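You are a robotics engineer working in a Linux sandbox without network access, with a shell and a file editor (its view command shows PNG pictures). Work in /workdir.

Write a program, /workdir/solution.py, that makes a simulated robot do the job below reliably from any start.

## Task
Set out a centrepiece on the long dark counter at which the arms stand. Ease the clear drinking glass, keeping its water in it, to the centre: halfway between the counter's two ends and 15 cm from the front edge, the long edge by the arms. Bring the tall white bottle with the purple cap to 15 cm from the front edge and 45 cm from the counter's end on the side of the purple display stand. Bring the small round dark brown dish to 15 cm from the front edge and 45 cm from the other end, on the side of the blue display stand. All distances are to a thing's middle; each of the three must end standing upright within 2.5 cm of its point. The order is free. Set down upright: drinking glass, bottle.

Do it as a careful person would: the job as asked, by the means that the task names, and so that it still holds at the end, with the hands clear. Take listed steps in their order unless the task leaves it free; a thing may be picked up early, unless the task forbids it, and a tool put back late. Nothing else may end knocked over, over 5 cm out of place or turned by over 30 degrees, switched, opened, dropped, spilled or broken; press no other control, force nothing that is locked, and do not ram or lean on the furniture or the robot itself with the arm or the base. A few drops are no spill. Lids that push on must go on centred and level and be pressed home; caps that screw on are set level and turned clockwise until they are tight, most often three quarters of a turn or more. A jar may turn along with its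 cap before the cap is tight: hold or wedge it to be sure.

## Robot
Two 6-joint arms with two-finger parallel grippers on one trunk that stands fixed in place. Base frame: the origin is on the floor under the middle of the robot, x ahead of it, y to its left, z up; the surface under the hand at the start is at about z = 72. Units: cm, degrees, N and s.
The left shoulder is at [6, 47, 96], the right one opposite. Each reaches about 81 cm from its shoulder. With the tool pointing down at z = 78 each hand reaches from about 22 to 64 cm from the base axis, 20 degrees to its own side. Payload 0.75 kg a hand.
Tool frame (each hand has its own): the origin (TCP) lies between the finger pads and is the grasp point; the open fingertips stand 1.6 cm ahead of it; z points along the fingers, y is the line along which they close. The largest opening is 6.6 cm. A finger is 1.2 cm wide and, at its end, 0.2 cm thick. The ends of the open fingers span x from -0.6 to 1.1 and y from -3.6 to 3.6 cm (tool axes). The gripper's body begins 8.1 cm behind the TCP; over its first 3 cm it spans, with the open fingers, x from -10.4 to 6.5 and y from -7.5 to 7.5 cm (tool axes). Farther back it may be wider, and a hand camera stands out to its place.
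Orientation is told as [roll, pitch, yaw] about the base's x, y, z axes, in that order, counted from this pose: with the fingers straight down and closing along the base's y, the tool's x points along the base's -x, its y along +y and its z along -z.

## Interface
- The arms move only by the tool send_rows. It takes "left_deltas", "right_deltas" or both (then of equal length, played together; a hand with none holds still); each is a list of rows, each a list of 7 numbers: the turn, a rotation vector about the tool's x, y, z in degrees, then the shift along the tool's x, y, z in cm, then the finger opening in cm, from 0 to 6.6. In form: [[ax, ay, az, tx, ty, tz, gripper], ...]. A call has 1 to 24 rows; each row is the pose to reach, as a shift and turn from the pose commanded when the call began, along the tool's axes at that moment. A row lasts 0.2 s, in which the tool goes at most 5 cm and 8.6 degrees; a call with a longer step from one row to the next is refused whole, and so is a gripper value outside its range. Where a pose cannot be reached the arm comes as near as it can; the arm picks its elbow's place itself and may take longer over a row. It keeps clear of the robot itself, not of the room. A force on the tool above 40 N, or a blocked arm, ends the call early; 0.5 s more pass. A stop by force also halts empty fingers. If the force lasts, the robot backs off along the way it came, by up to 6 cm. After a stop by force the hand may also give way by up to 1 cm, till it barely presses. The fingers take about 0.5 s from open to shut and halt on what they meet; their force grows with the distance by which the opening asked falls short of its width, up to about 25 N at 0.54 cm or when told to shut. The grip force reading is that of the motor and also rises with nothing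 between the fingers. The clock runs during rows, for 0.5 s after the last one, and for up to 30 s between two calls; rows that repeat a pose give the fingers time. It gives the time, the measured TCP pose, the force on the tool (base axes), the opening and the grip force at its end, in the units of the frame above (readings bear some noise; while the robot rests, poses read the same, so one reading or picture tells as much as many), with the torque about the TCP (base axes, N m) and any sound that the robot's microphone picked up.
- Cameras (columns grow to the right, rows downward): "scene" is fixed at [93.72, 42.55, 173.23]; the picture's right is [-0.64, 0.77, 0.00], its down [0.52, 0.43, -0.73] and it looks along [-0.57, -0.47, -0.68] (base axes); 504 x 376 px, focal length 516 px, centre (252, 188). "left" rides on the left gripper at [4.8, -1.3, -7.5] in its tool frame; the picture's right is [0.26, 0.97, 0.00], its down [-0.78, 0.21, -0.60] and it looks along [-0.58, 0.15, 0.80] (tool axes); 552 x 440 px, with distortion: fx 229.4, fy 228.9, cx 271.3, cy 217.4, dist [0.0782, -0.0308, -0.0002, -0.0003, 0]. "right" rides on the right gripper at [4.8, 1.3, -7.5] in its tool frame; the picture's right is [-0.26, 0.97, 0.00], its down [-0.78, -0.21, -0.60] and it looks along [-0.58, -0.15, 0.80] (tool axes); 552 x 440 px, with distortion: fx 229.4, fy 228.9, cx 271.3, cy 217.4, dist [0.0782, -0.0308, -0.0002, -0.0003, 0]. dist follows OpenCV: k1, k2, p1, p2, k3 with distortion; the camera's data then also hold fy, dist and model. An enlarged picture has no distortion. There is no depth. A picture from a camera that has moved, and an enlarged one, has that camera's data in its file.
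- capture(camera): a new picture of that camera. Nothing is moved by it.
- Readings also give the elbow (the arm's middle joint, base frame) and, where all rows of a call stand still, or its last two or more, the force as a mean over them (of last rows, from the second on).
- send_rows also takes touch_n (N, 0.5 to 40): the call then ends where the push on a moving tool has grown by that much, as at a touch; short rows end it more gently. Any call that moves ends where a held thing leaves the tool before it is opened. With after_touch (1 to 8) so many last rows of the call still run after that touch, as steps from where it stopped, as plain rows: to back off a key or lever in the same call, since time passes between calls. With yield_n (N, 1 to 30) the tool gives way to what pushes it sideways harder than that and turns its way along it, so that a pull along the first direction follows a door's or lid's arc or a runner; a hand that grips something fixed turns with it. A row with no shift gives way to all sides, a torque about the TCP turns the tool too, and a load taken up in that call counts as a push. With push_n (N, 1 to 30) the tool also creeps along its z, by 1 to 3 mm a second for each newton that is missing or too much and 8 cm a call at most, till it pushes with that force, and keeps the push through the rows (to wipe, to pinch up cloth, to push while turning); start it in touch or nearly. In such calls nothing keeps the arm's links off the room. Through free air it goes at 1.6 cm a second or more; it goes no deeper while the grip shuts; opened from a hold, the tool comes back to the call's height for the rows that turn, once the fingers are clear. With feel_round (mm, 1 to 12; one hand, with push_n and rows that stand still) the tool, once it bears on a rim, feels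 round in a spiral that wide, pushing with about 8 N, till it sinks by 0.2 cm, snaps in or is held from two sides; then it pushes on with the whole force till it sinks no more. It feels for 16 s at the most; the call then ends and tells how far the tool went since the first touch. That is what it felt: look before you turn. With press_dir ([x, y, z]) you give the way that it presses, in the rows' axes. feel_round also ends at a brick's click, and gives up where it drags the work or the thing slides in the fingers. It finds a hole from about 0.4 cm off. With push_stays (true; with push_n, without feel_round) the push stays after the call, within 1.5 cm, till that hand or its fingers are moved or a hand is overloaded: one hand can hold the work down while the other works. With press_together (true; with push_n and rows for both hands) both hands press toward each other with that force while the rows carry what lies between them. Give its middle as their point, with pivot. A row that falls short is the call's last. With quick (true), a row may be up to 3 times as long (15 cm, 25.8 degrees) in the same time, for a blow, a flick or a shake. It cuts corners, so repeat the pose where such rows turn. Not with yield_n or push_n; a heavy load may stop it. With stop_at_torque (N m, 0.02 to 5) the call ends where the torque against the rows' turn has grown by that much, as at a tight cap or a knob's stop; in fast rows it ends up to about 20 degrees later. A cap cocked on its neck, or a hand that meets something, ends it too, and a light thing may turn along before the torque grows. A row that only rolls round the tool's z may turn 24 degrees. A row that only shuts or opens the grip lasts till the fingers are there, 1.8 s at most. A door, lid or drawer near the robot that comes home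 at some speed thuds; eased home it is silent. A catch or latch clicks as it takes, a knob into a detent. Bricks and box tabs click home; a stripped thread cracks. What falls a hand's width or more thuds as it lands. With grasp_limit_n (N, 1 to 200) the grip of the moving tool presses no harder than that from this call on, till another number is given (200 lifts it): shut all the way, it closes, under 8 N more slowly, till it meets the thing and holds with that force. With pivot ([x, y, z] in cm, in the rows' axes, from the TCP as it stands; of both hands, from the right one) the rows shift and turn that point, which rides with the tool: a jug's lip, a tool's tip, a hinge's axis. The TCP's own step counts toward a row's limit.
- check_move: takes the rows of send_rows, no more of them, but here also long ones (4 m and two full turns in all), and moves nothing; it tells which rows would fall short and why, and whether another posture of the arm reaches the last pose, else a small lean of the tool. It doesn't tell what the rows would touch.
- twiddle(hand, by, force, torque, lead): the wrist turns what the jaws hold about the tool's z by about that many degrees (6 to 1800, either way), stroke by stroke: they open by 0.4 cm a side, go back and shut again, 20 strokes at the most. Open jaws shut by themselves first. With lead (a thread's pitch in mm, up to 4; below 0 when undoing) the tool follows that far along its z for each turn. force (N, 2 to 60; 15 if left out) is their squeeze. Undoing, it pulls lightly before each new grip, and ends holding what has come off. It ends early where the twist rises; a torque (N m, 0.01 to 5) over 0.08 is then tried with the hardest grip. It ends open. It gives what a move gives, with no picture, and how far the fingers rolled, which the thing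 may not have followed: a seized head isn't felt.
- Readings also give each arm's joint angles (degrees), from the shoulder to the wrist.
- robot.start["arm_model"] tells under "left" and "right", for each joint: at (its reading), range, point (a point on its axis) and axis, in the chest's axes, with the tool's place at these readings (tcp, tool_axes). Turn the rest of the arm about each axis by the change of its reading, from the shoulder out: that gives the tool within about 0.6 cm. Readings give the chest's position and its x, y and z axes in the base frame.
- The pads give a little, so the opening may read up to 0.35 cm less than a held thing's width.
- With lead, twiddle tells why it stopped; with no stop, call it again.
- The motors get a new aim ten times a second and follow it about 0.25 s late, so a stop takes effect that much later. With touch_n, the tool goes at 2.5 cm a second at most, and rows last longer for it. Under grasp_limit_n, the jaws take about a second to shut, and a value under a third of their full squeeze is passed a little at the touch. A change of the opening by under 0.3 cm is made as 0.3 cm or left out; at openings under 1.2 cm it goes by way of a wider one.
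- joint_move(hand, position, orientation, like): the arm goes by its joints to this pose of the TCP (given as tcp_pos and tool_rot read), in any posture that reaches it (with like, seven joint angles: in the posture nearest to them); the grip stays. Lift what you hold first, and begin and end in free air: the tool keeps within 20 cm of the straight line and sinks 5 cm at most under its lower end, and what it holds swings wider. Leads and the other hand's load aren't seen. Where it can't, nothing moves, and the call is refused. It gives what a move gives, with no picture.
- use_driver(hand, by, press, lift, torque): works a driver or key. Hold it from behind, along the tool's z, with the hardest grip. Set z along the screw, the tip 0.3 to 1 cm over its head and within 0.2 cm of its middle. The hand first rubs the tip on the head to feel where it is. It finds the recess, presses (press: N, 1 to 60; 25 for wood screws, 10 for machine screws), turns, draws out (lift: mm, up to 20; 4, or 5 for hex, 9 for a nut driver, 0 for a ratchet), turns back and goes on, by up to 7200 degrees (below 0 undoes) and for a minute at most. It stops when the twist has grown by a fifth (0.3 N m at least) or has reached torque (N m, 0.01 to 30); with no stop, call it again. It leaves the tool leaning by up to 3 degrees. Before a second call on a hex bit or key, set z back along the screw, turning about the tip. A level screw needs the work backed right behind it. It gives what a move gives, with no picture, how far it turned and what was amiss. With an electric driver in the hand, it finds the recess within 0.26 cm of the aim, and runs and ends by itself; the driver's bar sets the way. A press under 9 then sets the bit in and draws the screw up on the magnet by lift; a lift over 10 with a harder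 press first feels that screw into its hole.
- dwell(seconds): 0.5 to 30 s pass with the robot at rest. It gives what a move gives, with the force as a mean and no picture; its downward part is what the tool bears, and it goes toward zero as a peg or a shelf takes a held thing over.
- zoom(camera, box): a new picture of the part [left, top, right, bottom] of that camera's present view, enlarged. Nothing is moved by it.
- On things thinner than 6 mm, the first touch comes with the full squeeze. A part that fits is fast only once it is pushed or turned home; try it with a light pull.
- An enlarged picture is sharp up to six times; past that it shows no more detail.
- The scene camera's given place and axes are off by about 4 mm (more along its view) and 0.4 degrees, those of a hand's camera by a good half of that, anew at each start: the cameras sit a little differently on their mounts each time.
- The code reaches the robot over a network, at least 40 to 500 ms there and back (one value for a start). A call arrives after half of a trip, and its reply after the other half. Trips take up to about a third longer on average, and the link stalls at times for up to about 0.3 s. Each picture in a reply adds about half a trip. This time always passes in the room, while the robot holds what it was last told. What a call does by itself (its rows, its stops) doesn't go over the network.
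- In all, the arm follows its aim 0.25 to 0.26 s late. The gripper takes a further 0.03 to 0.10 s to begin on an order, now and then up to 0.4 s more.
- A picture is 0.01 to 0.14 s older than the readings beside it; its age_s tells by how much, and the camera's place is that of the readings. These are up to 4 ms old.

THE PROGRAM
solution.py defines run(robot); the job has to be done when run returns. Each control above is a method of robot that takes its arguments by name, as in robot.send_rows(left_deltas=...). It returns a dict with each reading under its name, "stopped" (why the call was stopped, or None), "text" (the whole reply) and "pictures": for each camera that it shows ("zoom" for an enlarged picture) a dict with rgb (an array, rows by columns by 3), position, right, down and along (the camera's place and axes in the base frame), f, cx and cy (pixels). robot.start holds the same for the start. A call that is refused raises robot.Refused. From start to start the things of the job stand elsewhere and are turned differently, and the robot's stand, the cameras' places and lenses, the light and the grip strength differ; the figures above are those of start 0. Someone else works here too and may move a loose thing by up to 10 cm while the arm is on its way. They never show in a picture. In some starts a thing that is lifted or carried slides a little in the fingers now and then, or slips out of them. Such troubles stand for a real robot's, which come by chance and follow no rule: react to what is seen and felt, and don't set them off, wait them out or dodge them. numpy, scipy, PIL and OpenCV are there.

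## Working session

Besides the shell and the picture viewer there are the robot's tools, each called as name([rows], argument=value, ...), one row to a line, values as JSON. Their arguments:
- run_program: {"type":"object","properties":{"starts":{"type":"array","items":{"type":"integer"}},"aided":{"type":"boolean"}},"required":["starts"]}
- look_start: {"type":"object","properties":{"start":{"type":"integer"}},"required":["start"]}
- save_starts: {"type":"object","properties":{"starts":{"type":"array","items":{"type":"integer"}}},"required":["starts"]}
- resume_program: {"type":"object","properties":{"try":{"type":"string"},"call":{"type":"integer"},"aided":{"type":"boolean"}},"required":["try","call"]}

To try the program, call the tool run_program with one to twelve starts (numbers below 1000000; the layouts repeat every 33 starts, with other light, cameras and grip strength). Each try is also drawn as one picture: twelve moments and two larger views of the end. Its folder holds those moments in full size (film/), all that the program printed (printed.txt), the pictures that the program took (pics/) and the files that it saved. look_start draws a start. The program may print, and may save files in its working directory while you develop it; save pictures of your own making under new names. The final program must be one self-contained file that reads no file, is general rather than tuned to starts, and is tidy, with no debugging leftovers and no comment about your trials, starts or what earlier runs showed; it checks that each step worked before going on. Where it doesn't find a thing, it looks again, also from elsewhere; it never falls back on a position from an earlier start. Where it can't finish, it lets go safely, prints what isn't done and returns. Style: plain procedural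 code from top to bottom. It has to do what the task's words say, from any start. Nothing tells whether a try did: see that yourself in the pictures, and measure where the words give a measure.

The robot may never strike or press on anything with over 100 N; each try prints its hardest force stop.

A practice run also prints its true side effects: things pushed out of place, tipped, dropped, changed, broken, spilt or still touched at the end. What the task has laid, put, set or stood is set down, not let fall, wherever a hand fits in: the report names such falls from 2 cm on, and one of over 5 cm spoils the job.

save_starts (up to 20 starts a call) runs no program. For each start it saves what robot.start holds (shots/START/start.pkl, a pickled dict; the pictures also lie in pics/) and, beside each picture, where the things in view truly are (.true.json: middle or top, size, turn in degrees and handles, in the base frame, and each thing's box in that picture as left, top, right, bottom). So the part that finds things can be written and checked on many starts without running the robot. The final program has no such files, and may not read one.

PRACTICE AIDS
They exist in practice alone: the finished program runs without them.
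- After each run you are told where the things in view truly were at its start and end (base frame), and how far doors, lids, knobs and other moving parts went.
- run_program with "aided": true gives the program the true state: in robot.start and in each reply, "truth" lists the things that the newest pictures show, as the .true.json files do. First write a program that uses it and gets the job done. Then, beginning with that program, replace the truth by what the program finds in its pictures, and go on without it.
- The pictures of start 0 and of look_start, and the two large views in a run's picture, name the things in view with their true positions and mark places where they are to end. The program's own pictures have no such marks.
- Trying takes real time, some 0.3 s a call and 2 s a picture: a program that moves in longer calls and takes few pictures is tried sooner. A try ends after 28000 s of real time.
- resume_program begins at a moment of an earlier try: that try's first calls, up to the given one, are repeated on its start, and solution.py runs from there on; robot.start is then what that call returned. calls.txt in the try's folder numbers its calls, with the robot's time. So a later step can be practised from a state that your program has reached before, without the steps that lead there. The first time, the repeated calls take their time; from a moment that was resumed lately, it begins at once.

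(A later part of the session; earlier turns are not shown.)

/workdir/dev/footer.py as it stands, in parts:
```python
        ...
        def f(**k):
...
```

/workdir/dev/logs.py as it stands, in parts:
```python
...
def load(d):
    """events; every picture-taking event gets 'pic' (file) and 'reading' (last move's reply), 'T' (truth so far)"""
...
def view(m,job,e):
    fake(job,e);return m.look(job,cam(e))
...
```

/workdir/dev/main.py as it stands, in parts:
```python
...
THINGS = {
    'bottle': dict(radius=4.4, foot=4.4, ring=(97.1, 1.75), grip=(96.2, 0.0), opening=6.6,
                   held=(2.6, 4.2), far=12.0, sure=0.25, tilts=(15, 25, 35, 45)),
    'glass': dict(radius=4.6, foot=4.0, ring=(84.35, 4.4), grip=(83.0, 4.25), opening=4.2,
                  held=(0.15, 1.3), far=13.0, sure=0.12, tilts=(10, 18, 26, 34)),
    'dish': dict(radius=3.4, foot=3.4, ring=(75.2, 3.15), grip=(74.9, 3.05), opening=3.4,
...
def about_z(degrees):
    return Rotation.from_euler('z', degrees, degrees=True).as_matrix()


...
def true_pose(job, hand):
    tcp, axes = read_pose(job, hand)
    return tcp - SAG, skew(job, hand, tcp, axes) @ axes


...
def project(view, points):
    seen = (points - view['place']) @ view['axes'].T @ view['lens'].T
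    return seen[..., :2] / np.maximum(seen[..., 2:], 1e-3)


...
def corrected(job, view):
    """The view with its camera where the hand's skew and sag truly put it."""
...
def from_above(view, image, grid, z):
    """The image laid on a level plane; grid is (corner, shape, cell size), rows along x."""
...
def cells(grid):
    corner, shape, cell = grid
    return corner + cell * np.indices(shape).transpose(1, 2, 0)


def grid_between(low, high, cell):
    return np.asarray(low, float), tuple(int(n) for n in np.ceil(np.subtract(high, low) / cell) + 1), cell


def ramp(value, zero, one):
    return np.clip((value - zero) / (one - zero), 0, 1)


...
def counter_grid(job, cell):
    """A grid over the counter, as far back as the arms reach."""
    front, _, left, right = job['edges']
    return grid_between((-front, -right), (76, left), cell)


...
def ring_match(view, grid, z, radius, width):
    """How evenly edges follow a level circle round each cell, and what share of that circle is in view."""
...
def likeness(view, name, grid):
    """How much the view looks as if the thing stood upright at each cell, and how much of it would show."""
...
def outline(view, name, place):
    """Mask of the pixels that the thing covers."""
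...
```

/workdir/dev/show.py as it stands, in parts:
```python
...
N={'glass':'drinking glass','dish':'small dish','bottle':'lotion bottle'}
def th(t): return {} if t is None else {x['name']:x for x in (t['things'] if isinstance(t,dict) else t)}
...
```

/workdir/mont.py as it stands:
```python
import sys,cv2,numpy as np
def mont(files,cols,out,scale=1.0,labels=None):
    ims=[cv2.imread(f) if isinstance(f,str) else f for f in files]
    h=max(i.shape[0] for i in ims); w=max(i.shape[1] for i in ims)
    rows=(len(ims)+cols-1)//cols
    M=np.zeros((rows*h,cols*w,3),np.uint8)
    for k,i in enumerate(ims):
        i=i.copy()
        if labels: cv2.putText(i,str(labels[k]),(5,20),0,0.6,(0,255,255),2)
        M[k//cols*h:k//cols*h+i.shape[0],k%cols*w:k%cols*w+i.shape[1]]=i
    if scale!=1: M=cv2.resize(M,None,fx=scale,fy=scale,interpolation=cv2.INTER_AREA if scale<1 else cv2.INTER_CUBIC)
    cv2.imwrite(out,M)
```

View /workdir/v/z.png

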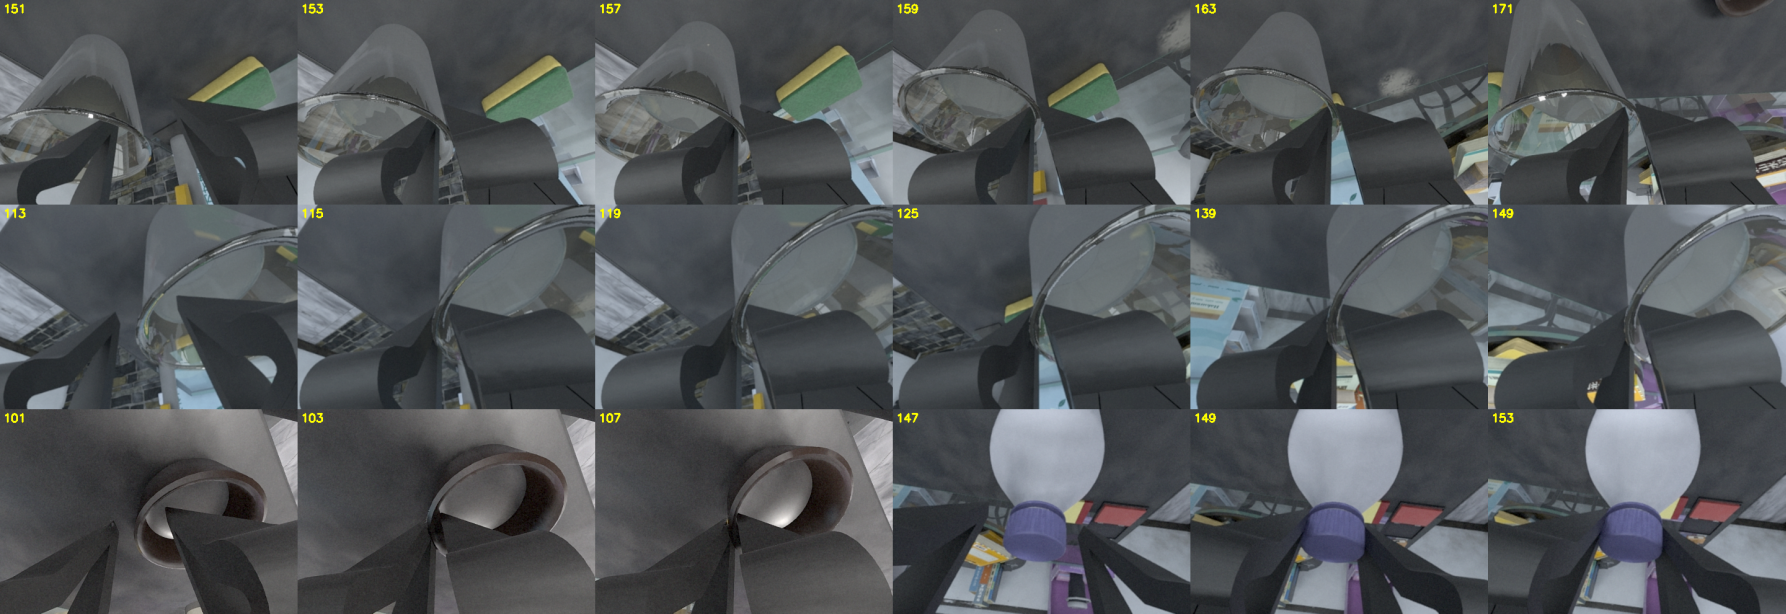

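```bash
cd /workdir/dev; cat > stat1.py <<'E'
from logs import *
import main as m,sys
np.set_printoptions(precision=2,suppress=True,linewidth=200)
rows={}
for d in sorted(glob.glob('../runs/'+sys.argv[1]+'*')):
    L=load(d[8:]);seen={}
    calls=[e for e in L if e['kind']=='call' and e['call']=='send_rows']
    for i,e in enumerate(L):
        if e['kind']!='fn': continue
        if e['fn']=='choose_hold' and e['data'][1]: name=e['data'][0];hand,side,tilt,sw=e['data'][1];S=[];seen[name]=seen.get(name,0)+1
        if e['fn']=='sight' and e['data'][3] is not None:
            S.append(e['data'][3]-np.r_[e['T'][N[name]]['centre'][:2],0])
        if e['fn']=='carry' and e['data'][1] and seen[name]<=2:
            a=[c for c in calls if c['n']<=e['n0']][-2:];b=[c for c in calls if c['n']<=e['n']][-1];after=[c for c in calls if c['n']>e['n']]
            tr=lambda c:th(c['truth']).get(N[name]) if 'truth' in c else None
            Rz=lambda c:m.about_z(c['reply'][hand+'_tool_rot'][2])[:2,:2]*[1,side]
            if not all(tr(c) for c in a+[b]+after[:3]): continue
            close=(np.array(tr(a[1])['centre'])-tr(a[0])['centre'])[:2]@Rz(a[0])
            path=[x for x in L[:i] if x['kind']=='fn' and x['fn']=='next_move'][-1]['data'][1]
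            o=[k for k,c in enumerate(after) if list(c['args'].values())[0][0][6]>0][0]
            print(d[12:],name,hand[0],side,tilt,'far',S[0][:2]@Rz(a[0]),'near',S[-1][:2]@Rz(a[0]),'dz %.1f'%S[-1][2],'close',close,'gap',a[1]['reply'][hand+'_finger_gap'],b['reply'][hand+'_finger_gap'],'tilt',tr(b)['tilt'],'foot',tr(b)['foot_top_z'][0],'dn',round(tr(after[o-1])['centre'][2]-tr(after[o+1])['centre'][2],1),'end',(np.array(tr(after[o+1])['centre'][:2])-path)@Rz(b))
E
python stat1.py 007 | sort -k2,2 -k4,4
```

```text
start0 bottle l 1 25 far [-0.52  0.35] near [-0.31  0.16] dz -0.4 close [0.04 0.09] gap 3.28 3.28 tilt 1 foot 73.1 dn 0.0 end [0.67 0.  ]
start1 bottle l 1 25 far [0.36 0.18] near [ 0.61 -0.02] dz -0.6 close [0.02 0.14] gap 3.21 3.09 tilt 2 foot 73.8 dn 0.1 end [ 0.32 -0.5 ]
start11 bottle l 1 25 far [-0.62  0.41] near [-0.06  0.41] dz -1.0 close [0. 0.] gap 3.3 3.29 tilt 1 foot 74.0 dn 0.1 end [ 0.88 -0.56]
start2 bottle l 1 25 far [-0.35  0.48] near [-0.18  0.15] dz -0.2 close [-0.02  0.1 ] gap 3.37 3.37 tilt 1 foot 74.0 dn 0.0 end [ 0.89 -0.21]
start4 bottle l 1 25 far [ 0.36 -0.49] near [ 0.45 -0.67] dz -0.0 close [ 0.02 -0.14] gap 3.43 3.43 tilt 1 foot 74.0 dn 0.0 end [0.35 0.35]
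start8 bottle l 1 25 far [-0.35 -0.21] near [-0.23  0.12] dz -0.2 close [0. 0.] gap 3.23 3.23 tilt 0 foot 74.0 dn 0.0 end [ 0.9  -0.24]
start9 bottle l 1 25 far [-0.19  0.46] near [-0.11  0.5 ] dz -0.6 close [0. 0.] gap 3.24 3.24 tilt 1 foot 73.9 dn 0.1 end [ 1.56 -0.55]
start9 bottle l 1 25 far [-0.51  0.35] near [-0.3   0.42] dz -0.4 close [0. 0.] gap 3.38 3.38 tilt 1 foot 73.9 dn 0.1 end [ 1.35 -0.5 ]
start8 dish r -1 10 far [ 0.05 -0.21] near [-0.18 -0.04] dz 0.0 close [-0.5  -0.12] gap 0.53 0.4 tilt 9 foot 72.8 dn 0.2 end [-0.04  0.13]
start9 dish r -1 10 far [-0.36  0.34] near [-0.17  0.22] dz 0.0 close [-0.42  0.27] gap 0.47 0.32 tilt 9 foot 73.0 dn 0.3 end [ 0.23 -0.16]
start1 dish r 1 10 far [-0.25 -0.56] near [-0.23 -0.37] dz 0.0 close [-0.58 -0.05] gap 0.48 0.33 tilt 10 foot 73.1 dn 0.4 end [0.33 0.35]
start4 dish r 1 10 far [-0.61  0.27] near [-0.5  0. ] dz 0.0 close [-0.3   0.11] gap 0.65 0.46 tilt 13 foot 72.8 dn 0.4 end [0.14 0.35]
start0 glass r -1 18 far [-0.07 -0.55] near [-0.1  -0.78] dz 0.0 close [0. 0.] gap 0.46 0.34 tilt 6 foot 73.3 dn 0.4 end [1.46 2.23]
start0 glass r -1 18 far [-0.47 -0.17] near [-0.55 -0.63] dz 0.0 close [-0.34 -0.12] gap 0.5 0.29 tilt 5 foot 73.5 dn 0.3 end [0.64 1.74]
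start1 glass r -1 18 far [-0.22  1.05] near [-0.23  0.66] dz 0.0 close [0.1  0.57] gap 0.42 0.27 tilt 6 foot 73.4 dn 0.4 end [1.5  1.55]
start1 glass r -1 18 far [-0.54  0.62] near [-0.78  0.39] dz 0.0 close [-0.8   0.47] gap 0.39 0.27 tilt 5 foot 73.6 dn 0.3 end [1.33 1.17]
start11 glass r -1 18 far [ 0.26 -0.24] near [-0.41 -0.44] dz 0.0 close [-0.22 -0.06] gap 0.49 0.39 tilt 7 foot 73.2 dn 0.4 end [1.47 2.07]
start11 glass r -1 18 far [-0.22 -0.05] near [-0.61 -0.19] dz 0.0 close [-0.27  0.24] gap 0.54 0.4 tilt 5 foot 73.3 dn 0.3 end [0.76 1.51]
start4 glass r -1 18 far [0.   0.81] near [-0.39  0.94] dz 0.0 close [-0.98  0.52] gap 0.32 0.3 tilt 3 foot 73.4 dn 0.2 end [0.87 0.78]
start9 glass r -1 18 far [-0.13  0.18] near [-0.77  0.37] dz 0.0 close [-0.81  0.59] gap 0.43 0.4 tilt 3 foot 73.6 dn 0.2 end [1.33 0.35]
start9 glass r -1 18 far [-0.17  0.76] near [-0.25  0.54] dz 0.0 close [-0.33  0.5 ] gap 0.36 0.32 tilt 4 foot 73.8 dn 0.2 end [1.57 0.  ]
start14 glass r 1 18 far [-0.31 -0.02] near [-0.58 -0.01] dz 0.0 close [-0.12  0.71] gap 0.58 0.43 tilt 6 foot 73.4 dn 0.3 end [1.79 2.02]
start14 glass r 1 18 far [-0.35  0.18] near [-0.11 -0.02] dz 0.0 close [0.31 0.19] gap 0.5 0.41 tilt 5 foot 73.1 dn 0.3 end [1.24 1.72]
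start8 glass r 1 18 far [0.11 0.05] near [-0.12  0.34] dz 0.0 close [-0.49  0.54] gap 0.49 0.63 tilt 34 foot 70.5 dn 2.7 end [0.5  1.11]
```

```bash
cd /workdir/dev; cat > fd1.py <<'E'
from logs import *
import main as m,sys
np.set_printoptions(precision=2,suppress=True,linewidth=200)
def surveys(pref,most=4):
  for d in sorted(glob.glob('../runs/'+pref+'*')):
    L=load(d[8:]);job={};k=0;done=[]
    for i,e in enumerate(L):
        if e['kind']=='fn' and e['fn']=='measure_counter': job.update(e['data'])
        if e['kind']=='call' and e['call']=='capture' and e['args']['camera']=='scene':
            s=[x for x in L[:i] if x['kind']=='fn' and x['fn']=='survey'][-1]
            ev=[x for x in L[:i] if x['kind']=='call' and x['call']=='capture' and s['n0']<x['n']<=s['n']]+[e]
            if not all(n in e['T'] for n in N.values()): continue
            T={n:np.array(e['T'][N[n]]['centre'][:2]) for n in N}
            if e['T'][N['glass']]['tilt']>20: continue
            key=np.concatenate(list(T.values()))
            if any(np.abs(key-o).max()<3 for o in done) or len(done)>=most: continue
            done.append(key)
            yield d[8:]+'@%d'%e['n'],job,ev,T
if __name__=='__main__':
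  for tag,job,ev,T in surveys('007'):
    V=[m.corrected(job,view(m,job,x)) for x in ev[-17:]]
    grid=m.counter_grid(job,0.2);P=m.cells(grid);tol=cv2.getStructuringElement(cv2.MORPH_ELLIPSE,(7,7));out=[]
    for name in N:
        d=np.linalg.norm(P-T[name],axis=2);tot=w=0;per=[]
        for v in V:
            s,share=m.likeness(v,name,grid)
            slant=np.linalg.norm(P-v['place'][:2],axis=2)/(v['place'][2]-min(m.THINGS[name]['ring'][0],85))
            wt=m.ramp(share,.5,.8)*m.ramp(slant,2.5,1.5)
            if name!='bottle': wt*=1-m.from_above(v,m.outline(v,'bottle',T['bottle']),grid,m.THINGS[name]['ring'][0])
            s=cv2.dilate(s*(wt>0),tol);tot+=s*wt;w+=wt
            i=np.unravel_index(d.argmin(),d.shape);per.append('%d'%round(10*max(s[i],0)) if wt[i]>0.3 else '.')
        S=cv2.GaussianBlur(tot/(w+1),(0,0),2);f=np.where(d>5,S,0);b=np.where(d<2,S,0)
        out.append('%s %.2f/%.2f %s e%.1f %s'%(name[0],b.max(),f.max(),P.reshape(-1,2)[f.argmax()].round().astype(int),d.ravel()[b.argmax()],''.join(per)))
    print(tag[9:],' | '.join(out))
E
time python fd1.py
```

```text
0@39 g 0.47/0.05 [ 48 -54] e0.4 .5...5.......7.84 | d 0.48/0.12 [67 -5] e0.6 .7.5.50.07.7.7.67 | b 0.76/0.26 [70 49] e0.3 ..9109..788......10
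0@101 g 0.44/0.05 [ 28 -60] e0.4 .5...4.......7.84 | d 0.49/0.15 [67 -6] e0.6 .7.5.60.07.6.6.67 | b 0.76/0.24 [39  2] e0.6 ......108989.....10
0@182 g 0.30/0.05 [ 60 -72] e0.2 .6.6.4.2.0.4.5..5 | d 0.49/0.16 [67 -5] e0.6 .7.4.50.07.6.7.67 | b 0.74/0.23 [39  2] e0.2 ......108989.....10
1@39 g 0.17/0.09 [ 49 -55] e0.8 .4...1...3.3....0 | d 0.28/0.17 [59 42] e1.3 ..64010.04.5...61 | b 0.82/0.27 [68 49] e0.6 ..10.10..999108....9
1@101 g 0.17/0.08 [ 49 -55] e0.8 .4...1...303....0 | d 0.29/0.16 [59 42] e0.8 ..55010.05.6...61 | b 0.82/0.21 [40  2] e1.0 ......1099910.....10
1@160 g 0.15/0.09 [ 49 -55] e0.8 .3...1...303....0 | d 0.35/0.14 [60 42] e0.8 .5.6.20.05.6.6.71 | b 0.81/0.21 [39  2] e1.3 ......1099910.....10
1@231 g 0.28/0.08 [ 49 -54] e1.1 .6.5.1.3.2.2.1..0 | d 0.38/0.16 [60 46] e0.8 .7.7.20.15.6.6.70 | b 0.81/0.21 [39  2] e1.1 ......1099910.....10
11@37 g 0.28/0.10 [ 67 -72] e0.5 .5.3.3...3.4....2 | d 0.49/0.16 [ 71 -12] e0.2 .7.7.80.17.6.6.74 | b 0.76/0.24 [39  4] e0.4 ......10999......10
11@95 g 0.29/0.07 [ 67 -72] e0.5 .6.3.4...3.5.3..2 | d 0.50/0.15 [71 -6] e0.2 .7.7.70.27.7.6.74 | b 0.82/0.23 [44  1] e0.3 10.....1099999....10
11@164 g 0.28/0.08 [ 67 -72] e0.3 .6.6.4.5.104....1 | d 0.51/0.14 [ 71 -12] e0.2 .7.7.72.28.7.7.74 | b 0.83/0.23 [44  1] e0.7 ......10999109....10
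14@39 g 0.15/0.04 [ 29 -61] e0.5 .2.......0.1.2.24 | d 0.44/0.18 [58 43] e0.8 .8.8.81.0108....6 | b 0.80/0.24 [49  6] e0.8 ..10.10..997109....8
14@122 g 0.26/0.09 [ 60 -71] e0.4 ...5.44401......4 | d 0.40/0.16 [58 45] e0.5 .8.8.62.0008....6 | b 0.80/0.25 [49  6] e0.8 ..10.10..988109....8
2@37 g 0.43/0.10 [ 65 -60] e0.5 .6.8.70.02.7.6.55 | d 0.43/0.17 [72  4] e0.7 .7.6.63422.5.8..7 | b 0.75/0.23 [66 60] e0.6 9.9.8...9.8.8.8.6
2@103 g 0.43/0.12 [ 65 -60] e0.5 ...8.70.03.6.6.55 | d 0.43/0.16 [64 56] e0.7 .7.7.53421.5.7..7 | b 0.76/0.23 [66 60] e0.2 8.9.10.9798108....6
2@185 g 0.40/0.11 [ 65 -60] e0.6 .7.7.51700.5.6..4 | d 0.21/0.15 [64 56] e0.4 .3.6.32120.0.1..7 | b 0.77/0.23 [66 60] e0.2 8.9.10.979899....6
2@265 g 0.19/0.12 [ 65 -60] e0.3 34....100132....4 | d 0.27/0.17 [64 56] e0.4 ..46063221......3 | b 0.76/0.23 [66 60] e0.2 8.9.10.979810.....6
4@37 g 0.32/0.05 [ 49 -54] e0.4 .4...3.......5.54 | d 0.50/0.13 [67 -4] e0.5 ..66.72.27.7.6.77 | b 0.75/0.20 [30 12] e0.3 ..7.10.9898......10
4@97 g 0.32/0.05 [72 37] e0.4 .4...3.......5.44 | d 0.50/0.13 [59 43] e0.3 ..67.73.17.7.7.77 | b 0.79/0.24 [40  2] e0.7 ......1089910.....10
4@154 g 0.34/0.06 [72 37] e0.2 .5...3.......6.54 | d 0.49/0.13 [59 45] e0.6 .6.7.80.17.7.7.87 | b 0.78/0.21 [40  2] e0.7 ......1088910.....10
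4@237 g 0.36/0.06 [ 37 -29] e0.2 .5.7.3.4...4....5 | d 0.48/0.13 [59 42] e0.5 .6.8.70.07.7.7.87 | b 0.78/0.22 [40  2] e0.5 ......1089910.....10
8@38 g 0.32/0.11 [ 55 -67] e0.4 .3...........4.54 | d 0.50/0.15 [54 48] e0.2 ...6.73.07.7.6.77 | b 0.74/0.27 [62 55] e0.4 ....9...108......10
8@78 g 0.32/0.12 [ 27 -34] e0.4 .3...........4.54 | d 0.30/0.14 [54 47] e0.3 ....0.2.08.7....6 | b 0.76/0.19 [63 56] e0.7 ....9...109......10
8@139 g 0.32/0.11 [ 55 -67] e0.4 .3...........4.55 | d 0.51/0.15 [54 47] e0.4 ..77.73.08.7.7.77 | b 0.78/0.19 [63 56] e0.5 ....9.10.108......10
9@38 g 0.28/0.06 [22  9] e0.2 .5.3.2...3.4.3.33 | d 0.21/0.16 [54 42] e0.6 ......1.03......5 | b 0.77/0.26 [63 52] e0.3 ....8.10.108......10
9@100 g 0.30/0.06 [74 -5] e0.2 .5.3.2...4.4.3.34 | d 0.23/0.16 [54 42] e0.4 ......1.03......5 | b 0.76/0.23 [63 51] e0.4 ......10999......9
9@186 g 0.35/0.06 [74 -5] e0.2 ..47.4.3........4 | d 0.26/0.17 [54 46] e0.4 ......1.23.....55 | b 0.76/0.25 [63 51] e0.2 ......10999......10
9@753 g 0.37/0.06 [26 47] e0.1 ..47.4..........4 | d 0.49/0.19 [54 46] e0.1 ..56.6...6.6.6.76 | b 0.76/0.24 [63 51] e0.4 ......10998......10
real	1m6.222s
user	1m10.341s
sys	0m2.700s
```

```bash
cd /workdir/dev; cat > ih1.py <<'E'
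from logs import *
import main as m,sys
np.set_printoptions(precision=2,suppress=True,linewidth=200)
def fit_ring(view,name,guess,span,heights):
    radius=m.THINGS[name]['ring'][1];fits=[]
    for up in heights:
        middle=guess+(guess-view['place'])*up/(guess[2]-view['place'][2])
        grid=m.grid_between(middle[:2]-span,middle[:2]+span,radius/40)
        score,share=m.ring_match(view,grid,middle[2],radius,radius/35)
        score*=m.ramp(share,.2,.5)
        fits.append((score.max()-0.05*up**2,*m.cells(grid).reshape(-1,2)[score.argmax()],middle[2]))
    score,*mid=max(fits);return score,np.array(mid)
for d in sorted(glob.glob('../runs/'+sys.argv[1]+'*')):
    L=load(d[8:]);job={};seen={}
    for i,e in enumerate(L):
        if e['kind']!='fn': continue
        if e['fn']=='measure_counter': job.update(e['data'])
        if e['fn']=='choose_hold' and e['data'][1]: name=e['data'][0];hand,side,tilt,sw=e['data'][1]
        if e['fn']=='carry':
            seen[name]=seen.get(name,0)+1
            if seen[name]>1: continue
            C=[c for c in L if c.get('pic') and c['call']=='send_rows' and c['n']<=e['n']];k=len([c for c in C if c['n']<=e['n0']])
            out=[]
            for c in C[k-2:k]+C[k+1:k+2]:
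                v=m.corrected(job,view(m,job,c));tcp,ax=m.true_pose(job,hand);H=m.about_z(c['reply'][hand+'_tool_rot'][2]);t=m.THINGS[name]
                g=tcp-side*t['grip'][1]*ax[:,1]+[0,0,t['ring'][0]-t['grip'][0]]
                s,p=fit_ring(v,name,g,1.5,np.arange(-1,1.1,.2));out.append('%.2f %s'%(s,(p-tcp)@H*[1,-side,1]))
            sc=[fit_ring(dict(v,gray=view(m,job,c)['gray']),name,p,0.15,[0])[0] for c in C[k+2:]]
            print(d[12:],name,side,' '.join(out),' '.join('%d'%(100*x) for x in sc))
E
python ih1.py 007 | sort -k2,2
```

```text
start0 bottle 1 0.77 [0.4  0.09 0.9 ] 0.44 [-0.18  0.01  1.3 ] 0.51 [ 0.46 -0.22  1.1 ] 42 72 49 27 24 25
start1 bottle 1 0.48 [-0.31  0.3   1.7 ] 0.44 [-0.29 -0.09  1.5 ] 0.31 [-0.06 -0.15  1.3 ] 25 48 66 47 63 61
start11 bottle 1 0.56 [0.04 0.21 1.1 ] 0.29 [-2.22  1.63  1.7 ] 0.31 [-2.23  1.62  1.7 ] 33 37 39 38
start2 bottle 1 0.59 [-0.2   0.22  1.1 ] 0.66 [ 0.47 -0.29  0.9 ] 0.63 [ 0.47 -0.33  0.9 ] 54 61 58 50 28 33 31 45
start4 bottle 1 0.56 [ 0.18 -0.06  0.7 ] 0.26 [0.57 0.14 0.7 ] 0.39 [0.16 0.25 0.9 ] 32 21 44 35 29
start8 bottle 1 0.79 [-0.15  0.01  1.1 ] 0.36 [ 2.25 -0.21  0.3 ] 0.26 [ 2.32 -0.22  0.3 ] 30 12 2 3 4
start9 bottle 1 0.84 [-0.09  0.01  0.9 ] 0.48 [ 0.56 -0.14  0.7 ] 0.28 [0.31 0.11 0.9 ] 26 22 20 39 27 32
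start1 dish 1 0.79 [ 0.25  2.99 -0.48] 0.48 [-0.44  3.5  -0.68] 0.42 [-0.94  2.21  0.09] 25 34 32 38
start4 dish 1 0.86 [0.01 2.82 0.51] 0.56 [-0.71  3.12 -0.3 ] 0.48 [-0.46  3.29 -0.72] 55 43 43
start8 dish -1 0.90 [0.32 2.79 0.11] 0.49 [-1.63  3.05  0.51] 0.39 [-0.12  2.83 -0.48] 44 45 48 51 50
start9 dish -1 0.86 [0.08 3.12 0.09] 0.51 [-0.21  2.83 -0.71] 0.48 [-0.19  2.93 -0.67] 54 57 54 56 56 56
start0 glass -1 0.55 [-0.29  4.03  1.15] 0.16 [0.39 3.85 0.38] 0.13 [0.32 3.56 0.54] 16 17 15 18 16 19 16 15 16 19 19 15 13 13 13
start1 glass -1 0.60 [1.31 4.26 0.74] 0.21 [0.33 3.56 0.58] 0.27 [0.29 3.74 0.33] 35 29 32 33 35 36 36 35 35 34
start11 glass -1 0.56 [0.85 3.95 1.16] 0.19 [0.28 3.64 0.56] 0.20 [0.07 3.45 0.73] 21 20 21 22 22 24 24 23 23
start14 glass 1 0.61 [0.66 4.81 0.55] 0.19 [0.46 4.48 0.77] 0.23 [-0.5   3.2   0.94] 20 21 11 16 25 20 19 21 21 21 20 25 23 8 14 14
start2 glass -1 0.50 [0.52 3.97 0.74] 0.01 [-0.74  2.37  1.57] 0.04 [-0.47  2.71  1.32] 3 2 3 2 1 1 1
start4 glass -1 0.52 [1.12 4.26 0.74] 0.16 [-1.18  2.08  1.77] 0.21 [-1.07  2.16  1.54] 19 20 13 12 8 18 16 20 17 7 9 11 5 3 9 9
start8 glass 1 0.71 [0.72 4.22 1.16] 0.20 [-0.03  4.68  0.38] 0.17 [-0.32  3.86  0.75] 16 13 15 16 16 23 16 3 4 6 3 4 0 -4 0 -4 0 -4
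start9 glass -1 0.56 [1.07 4.21 0.95] 0.14 [-0.04  3.48  0.57] 0.18 [-0.05  3.39  0.53] 18 18 20 23 26 25 26 25 28 28
```

```bash
cd /workdir/dev; cat > ih2.py <<'E'
from logs import *
import main as m,sys
sys.path.insert(0,'..')
from mont import mont
np.set_printoptions(precision=2,suppress=True,linewidth=200)
def field(gray,w=2.0,g0=0.02):
    dx,dy=np.gradient(cv2.GaussianBlur(gray,(0,0),1.0))
    a,b,e=[cv2.GaussianBlur(p,(0,0),w) for p in (dx*dx-dy*dy,2*dx*dy,dx*dx+dy*dy)]
    return np.dstack([a,b])/(e+g0**2)[...,None]
def band(view,mid,radius):
    ring=mid+radius*m.about_z(np.arange(0,360,6))[:,:,0]
    mask=cv2.polylines(np.zeros_like(view['gray']),[m.project(view,ring).astype(np.int32)],True,1,41)
    return mask*view['usable']
def shift(ref,mask,now,R=30):
    t=(ref*mask[...,None])
    c=cv2.matchTemplate(np.pad(now,((R,R),(R,R),(0,0))),t,cv2.TM_CCORR)/(t**2).sum()
    i=np.unravel_index(c.argmax(),c.shape)
    return c.max(),np.hypot(i[0]-R,i[1]-R)
ims=[]
for d in sorted(glob.glob('../runs/'+sys.argv[1]+'*')):
    L=load(d[8:]);job={};seen={}
    for i,e in enumerate(L):
        if e['kind']!='fn': continue
        if e['fn']=='measure_counter': job.update(e['data'])
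        if e['fn']=='choose_hold' and e['data'][1]: name=e['data'][0];hand,side,tilt,sw=e['data'][1]
        if e['fn']=='carry':
            seen[name]=seen.get(name,0)+1
            if seen[name]>1: continue
            C=[c for c in L if c.get('pic') and c['call']=='send_rows' and c['n']<=e['n']];k=len([c for c in C if c['n']<=e['n0']])
            v=m.corrected(job,view(m,job,C[k+1]));tcp,ax=m.true_pose(job,hand);t=m.THINGS[name]
            g=tcp-side*t['grip'][1]*ax[:,1]+[0,0,t['ring'][0]-t['grip'][0]]
            mask=band(v,g,t['ring'][1]);ref=field(v['gray'])
            im=np.clip(255*(np.exp(v['gray'])/255)**.7,0,255).astype(np.uint8);ims.append(np.dstack([im,im,np.where(mask>0,np.minimum(im,195)+60,im)])[:330])
            sc=[shift(ref,mask,field(view(m,job,c)['gray'])) for c in [C[k-1]]+C[k+2:]]
            print(d[12:],name,side,int(mask.sum()),' '.join('%d/%d'%(100*x,y) for x,y in sc))
mont(ims,7,'../v/z.png',0.45)
E
python ih2.py 007 | sort -k2,2
```

```text
start0 bottle 1 5690 96/1 88/1 89/1 70/1 68/0 74/1 74/1
start1 bottle 1 5418 85/2 88/1 71/1 68/1 65/1 68/1 65/1
start11 bottle 1 5854 92/1 83/1 78/1 78/0 78/0
start2 bottle 1 5877 87/1 66/1 59/0 64/3 66/4 49/1 49/0 48/29 48/3
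start4 bottle 1 5918 91/2 66/2 69/3 68/0 66/3 66/3
start8 bottle 1 5654 91/1 61/1 56/1 56/2 54/3 53/3
start9 bottle 1 5942 84/1 72/2 69/2 65/0 60/1 60/1 58/1
start1 dish 1 6405 83/11 88/0 87/0 82/0 84/0
start4 dish 1 6355 75/15 91/1 87/1 86/1
start8 dish -1 8106 67/9 77/1 71/1 71/1 71/2 71/2
start9 dish -1 8035 70/9 84/1 73/1 73/1 68/2 69/4 70/3
start0 glass -1 11264 70/9 75/3 73/10 68/9 69/8 64/5 62/7 68/13 71/3 74/3 69/1 70/6 65/3 72/3 70/4 70/4
start1 glass -1 11777 72/5 83/1 81/2 88/0 83/0 71/12 73/10 77/5 79/1 74/1 73/1
start11 glass -1 11473 82/21 95/1 90/1 88/1 84/2 88/2 87/1 87/2 82/2 82/2
start14 glass 1 8439 72/11 80/2 74/4 77/3 68/2 71/4 78/3 75/2 72/3 64/3 69/2 68/2 73/3 74/2 73/5 71/3 71/3
start2 glass -1 9382 47/12 72/2 48/1 50/5 40/14 41/18 42/21 45/22
start4 glass -1 11379 90/4 91/6 97/4 93/6 85/4 86/4 90/3 89/5 95/4 93/2 90/3 92/3 90/3 94/2 88/3 92/2 92/2
start8 glass 1 8027 57/9 49/40 50/41 48/38 45/34 41/36 45/42 29/10 30/34 28/33 24/38 21/30 30/36 30/33 35/37 30/42 5/31 7/30 26/42
start9 glass -1 11282 79/4 77/5 83/3 86/3 84/1 78/1 82/2 84/2 83/1 74/27 75/1
```

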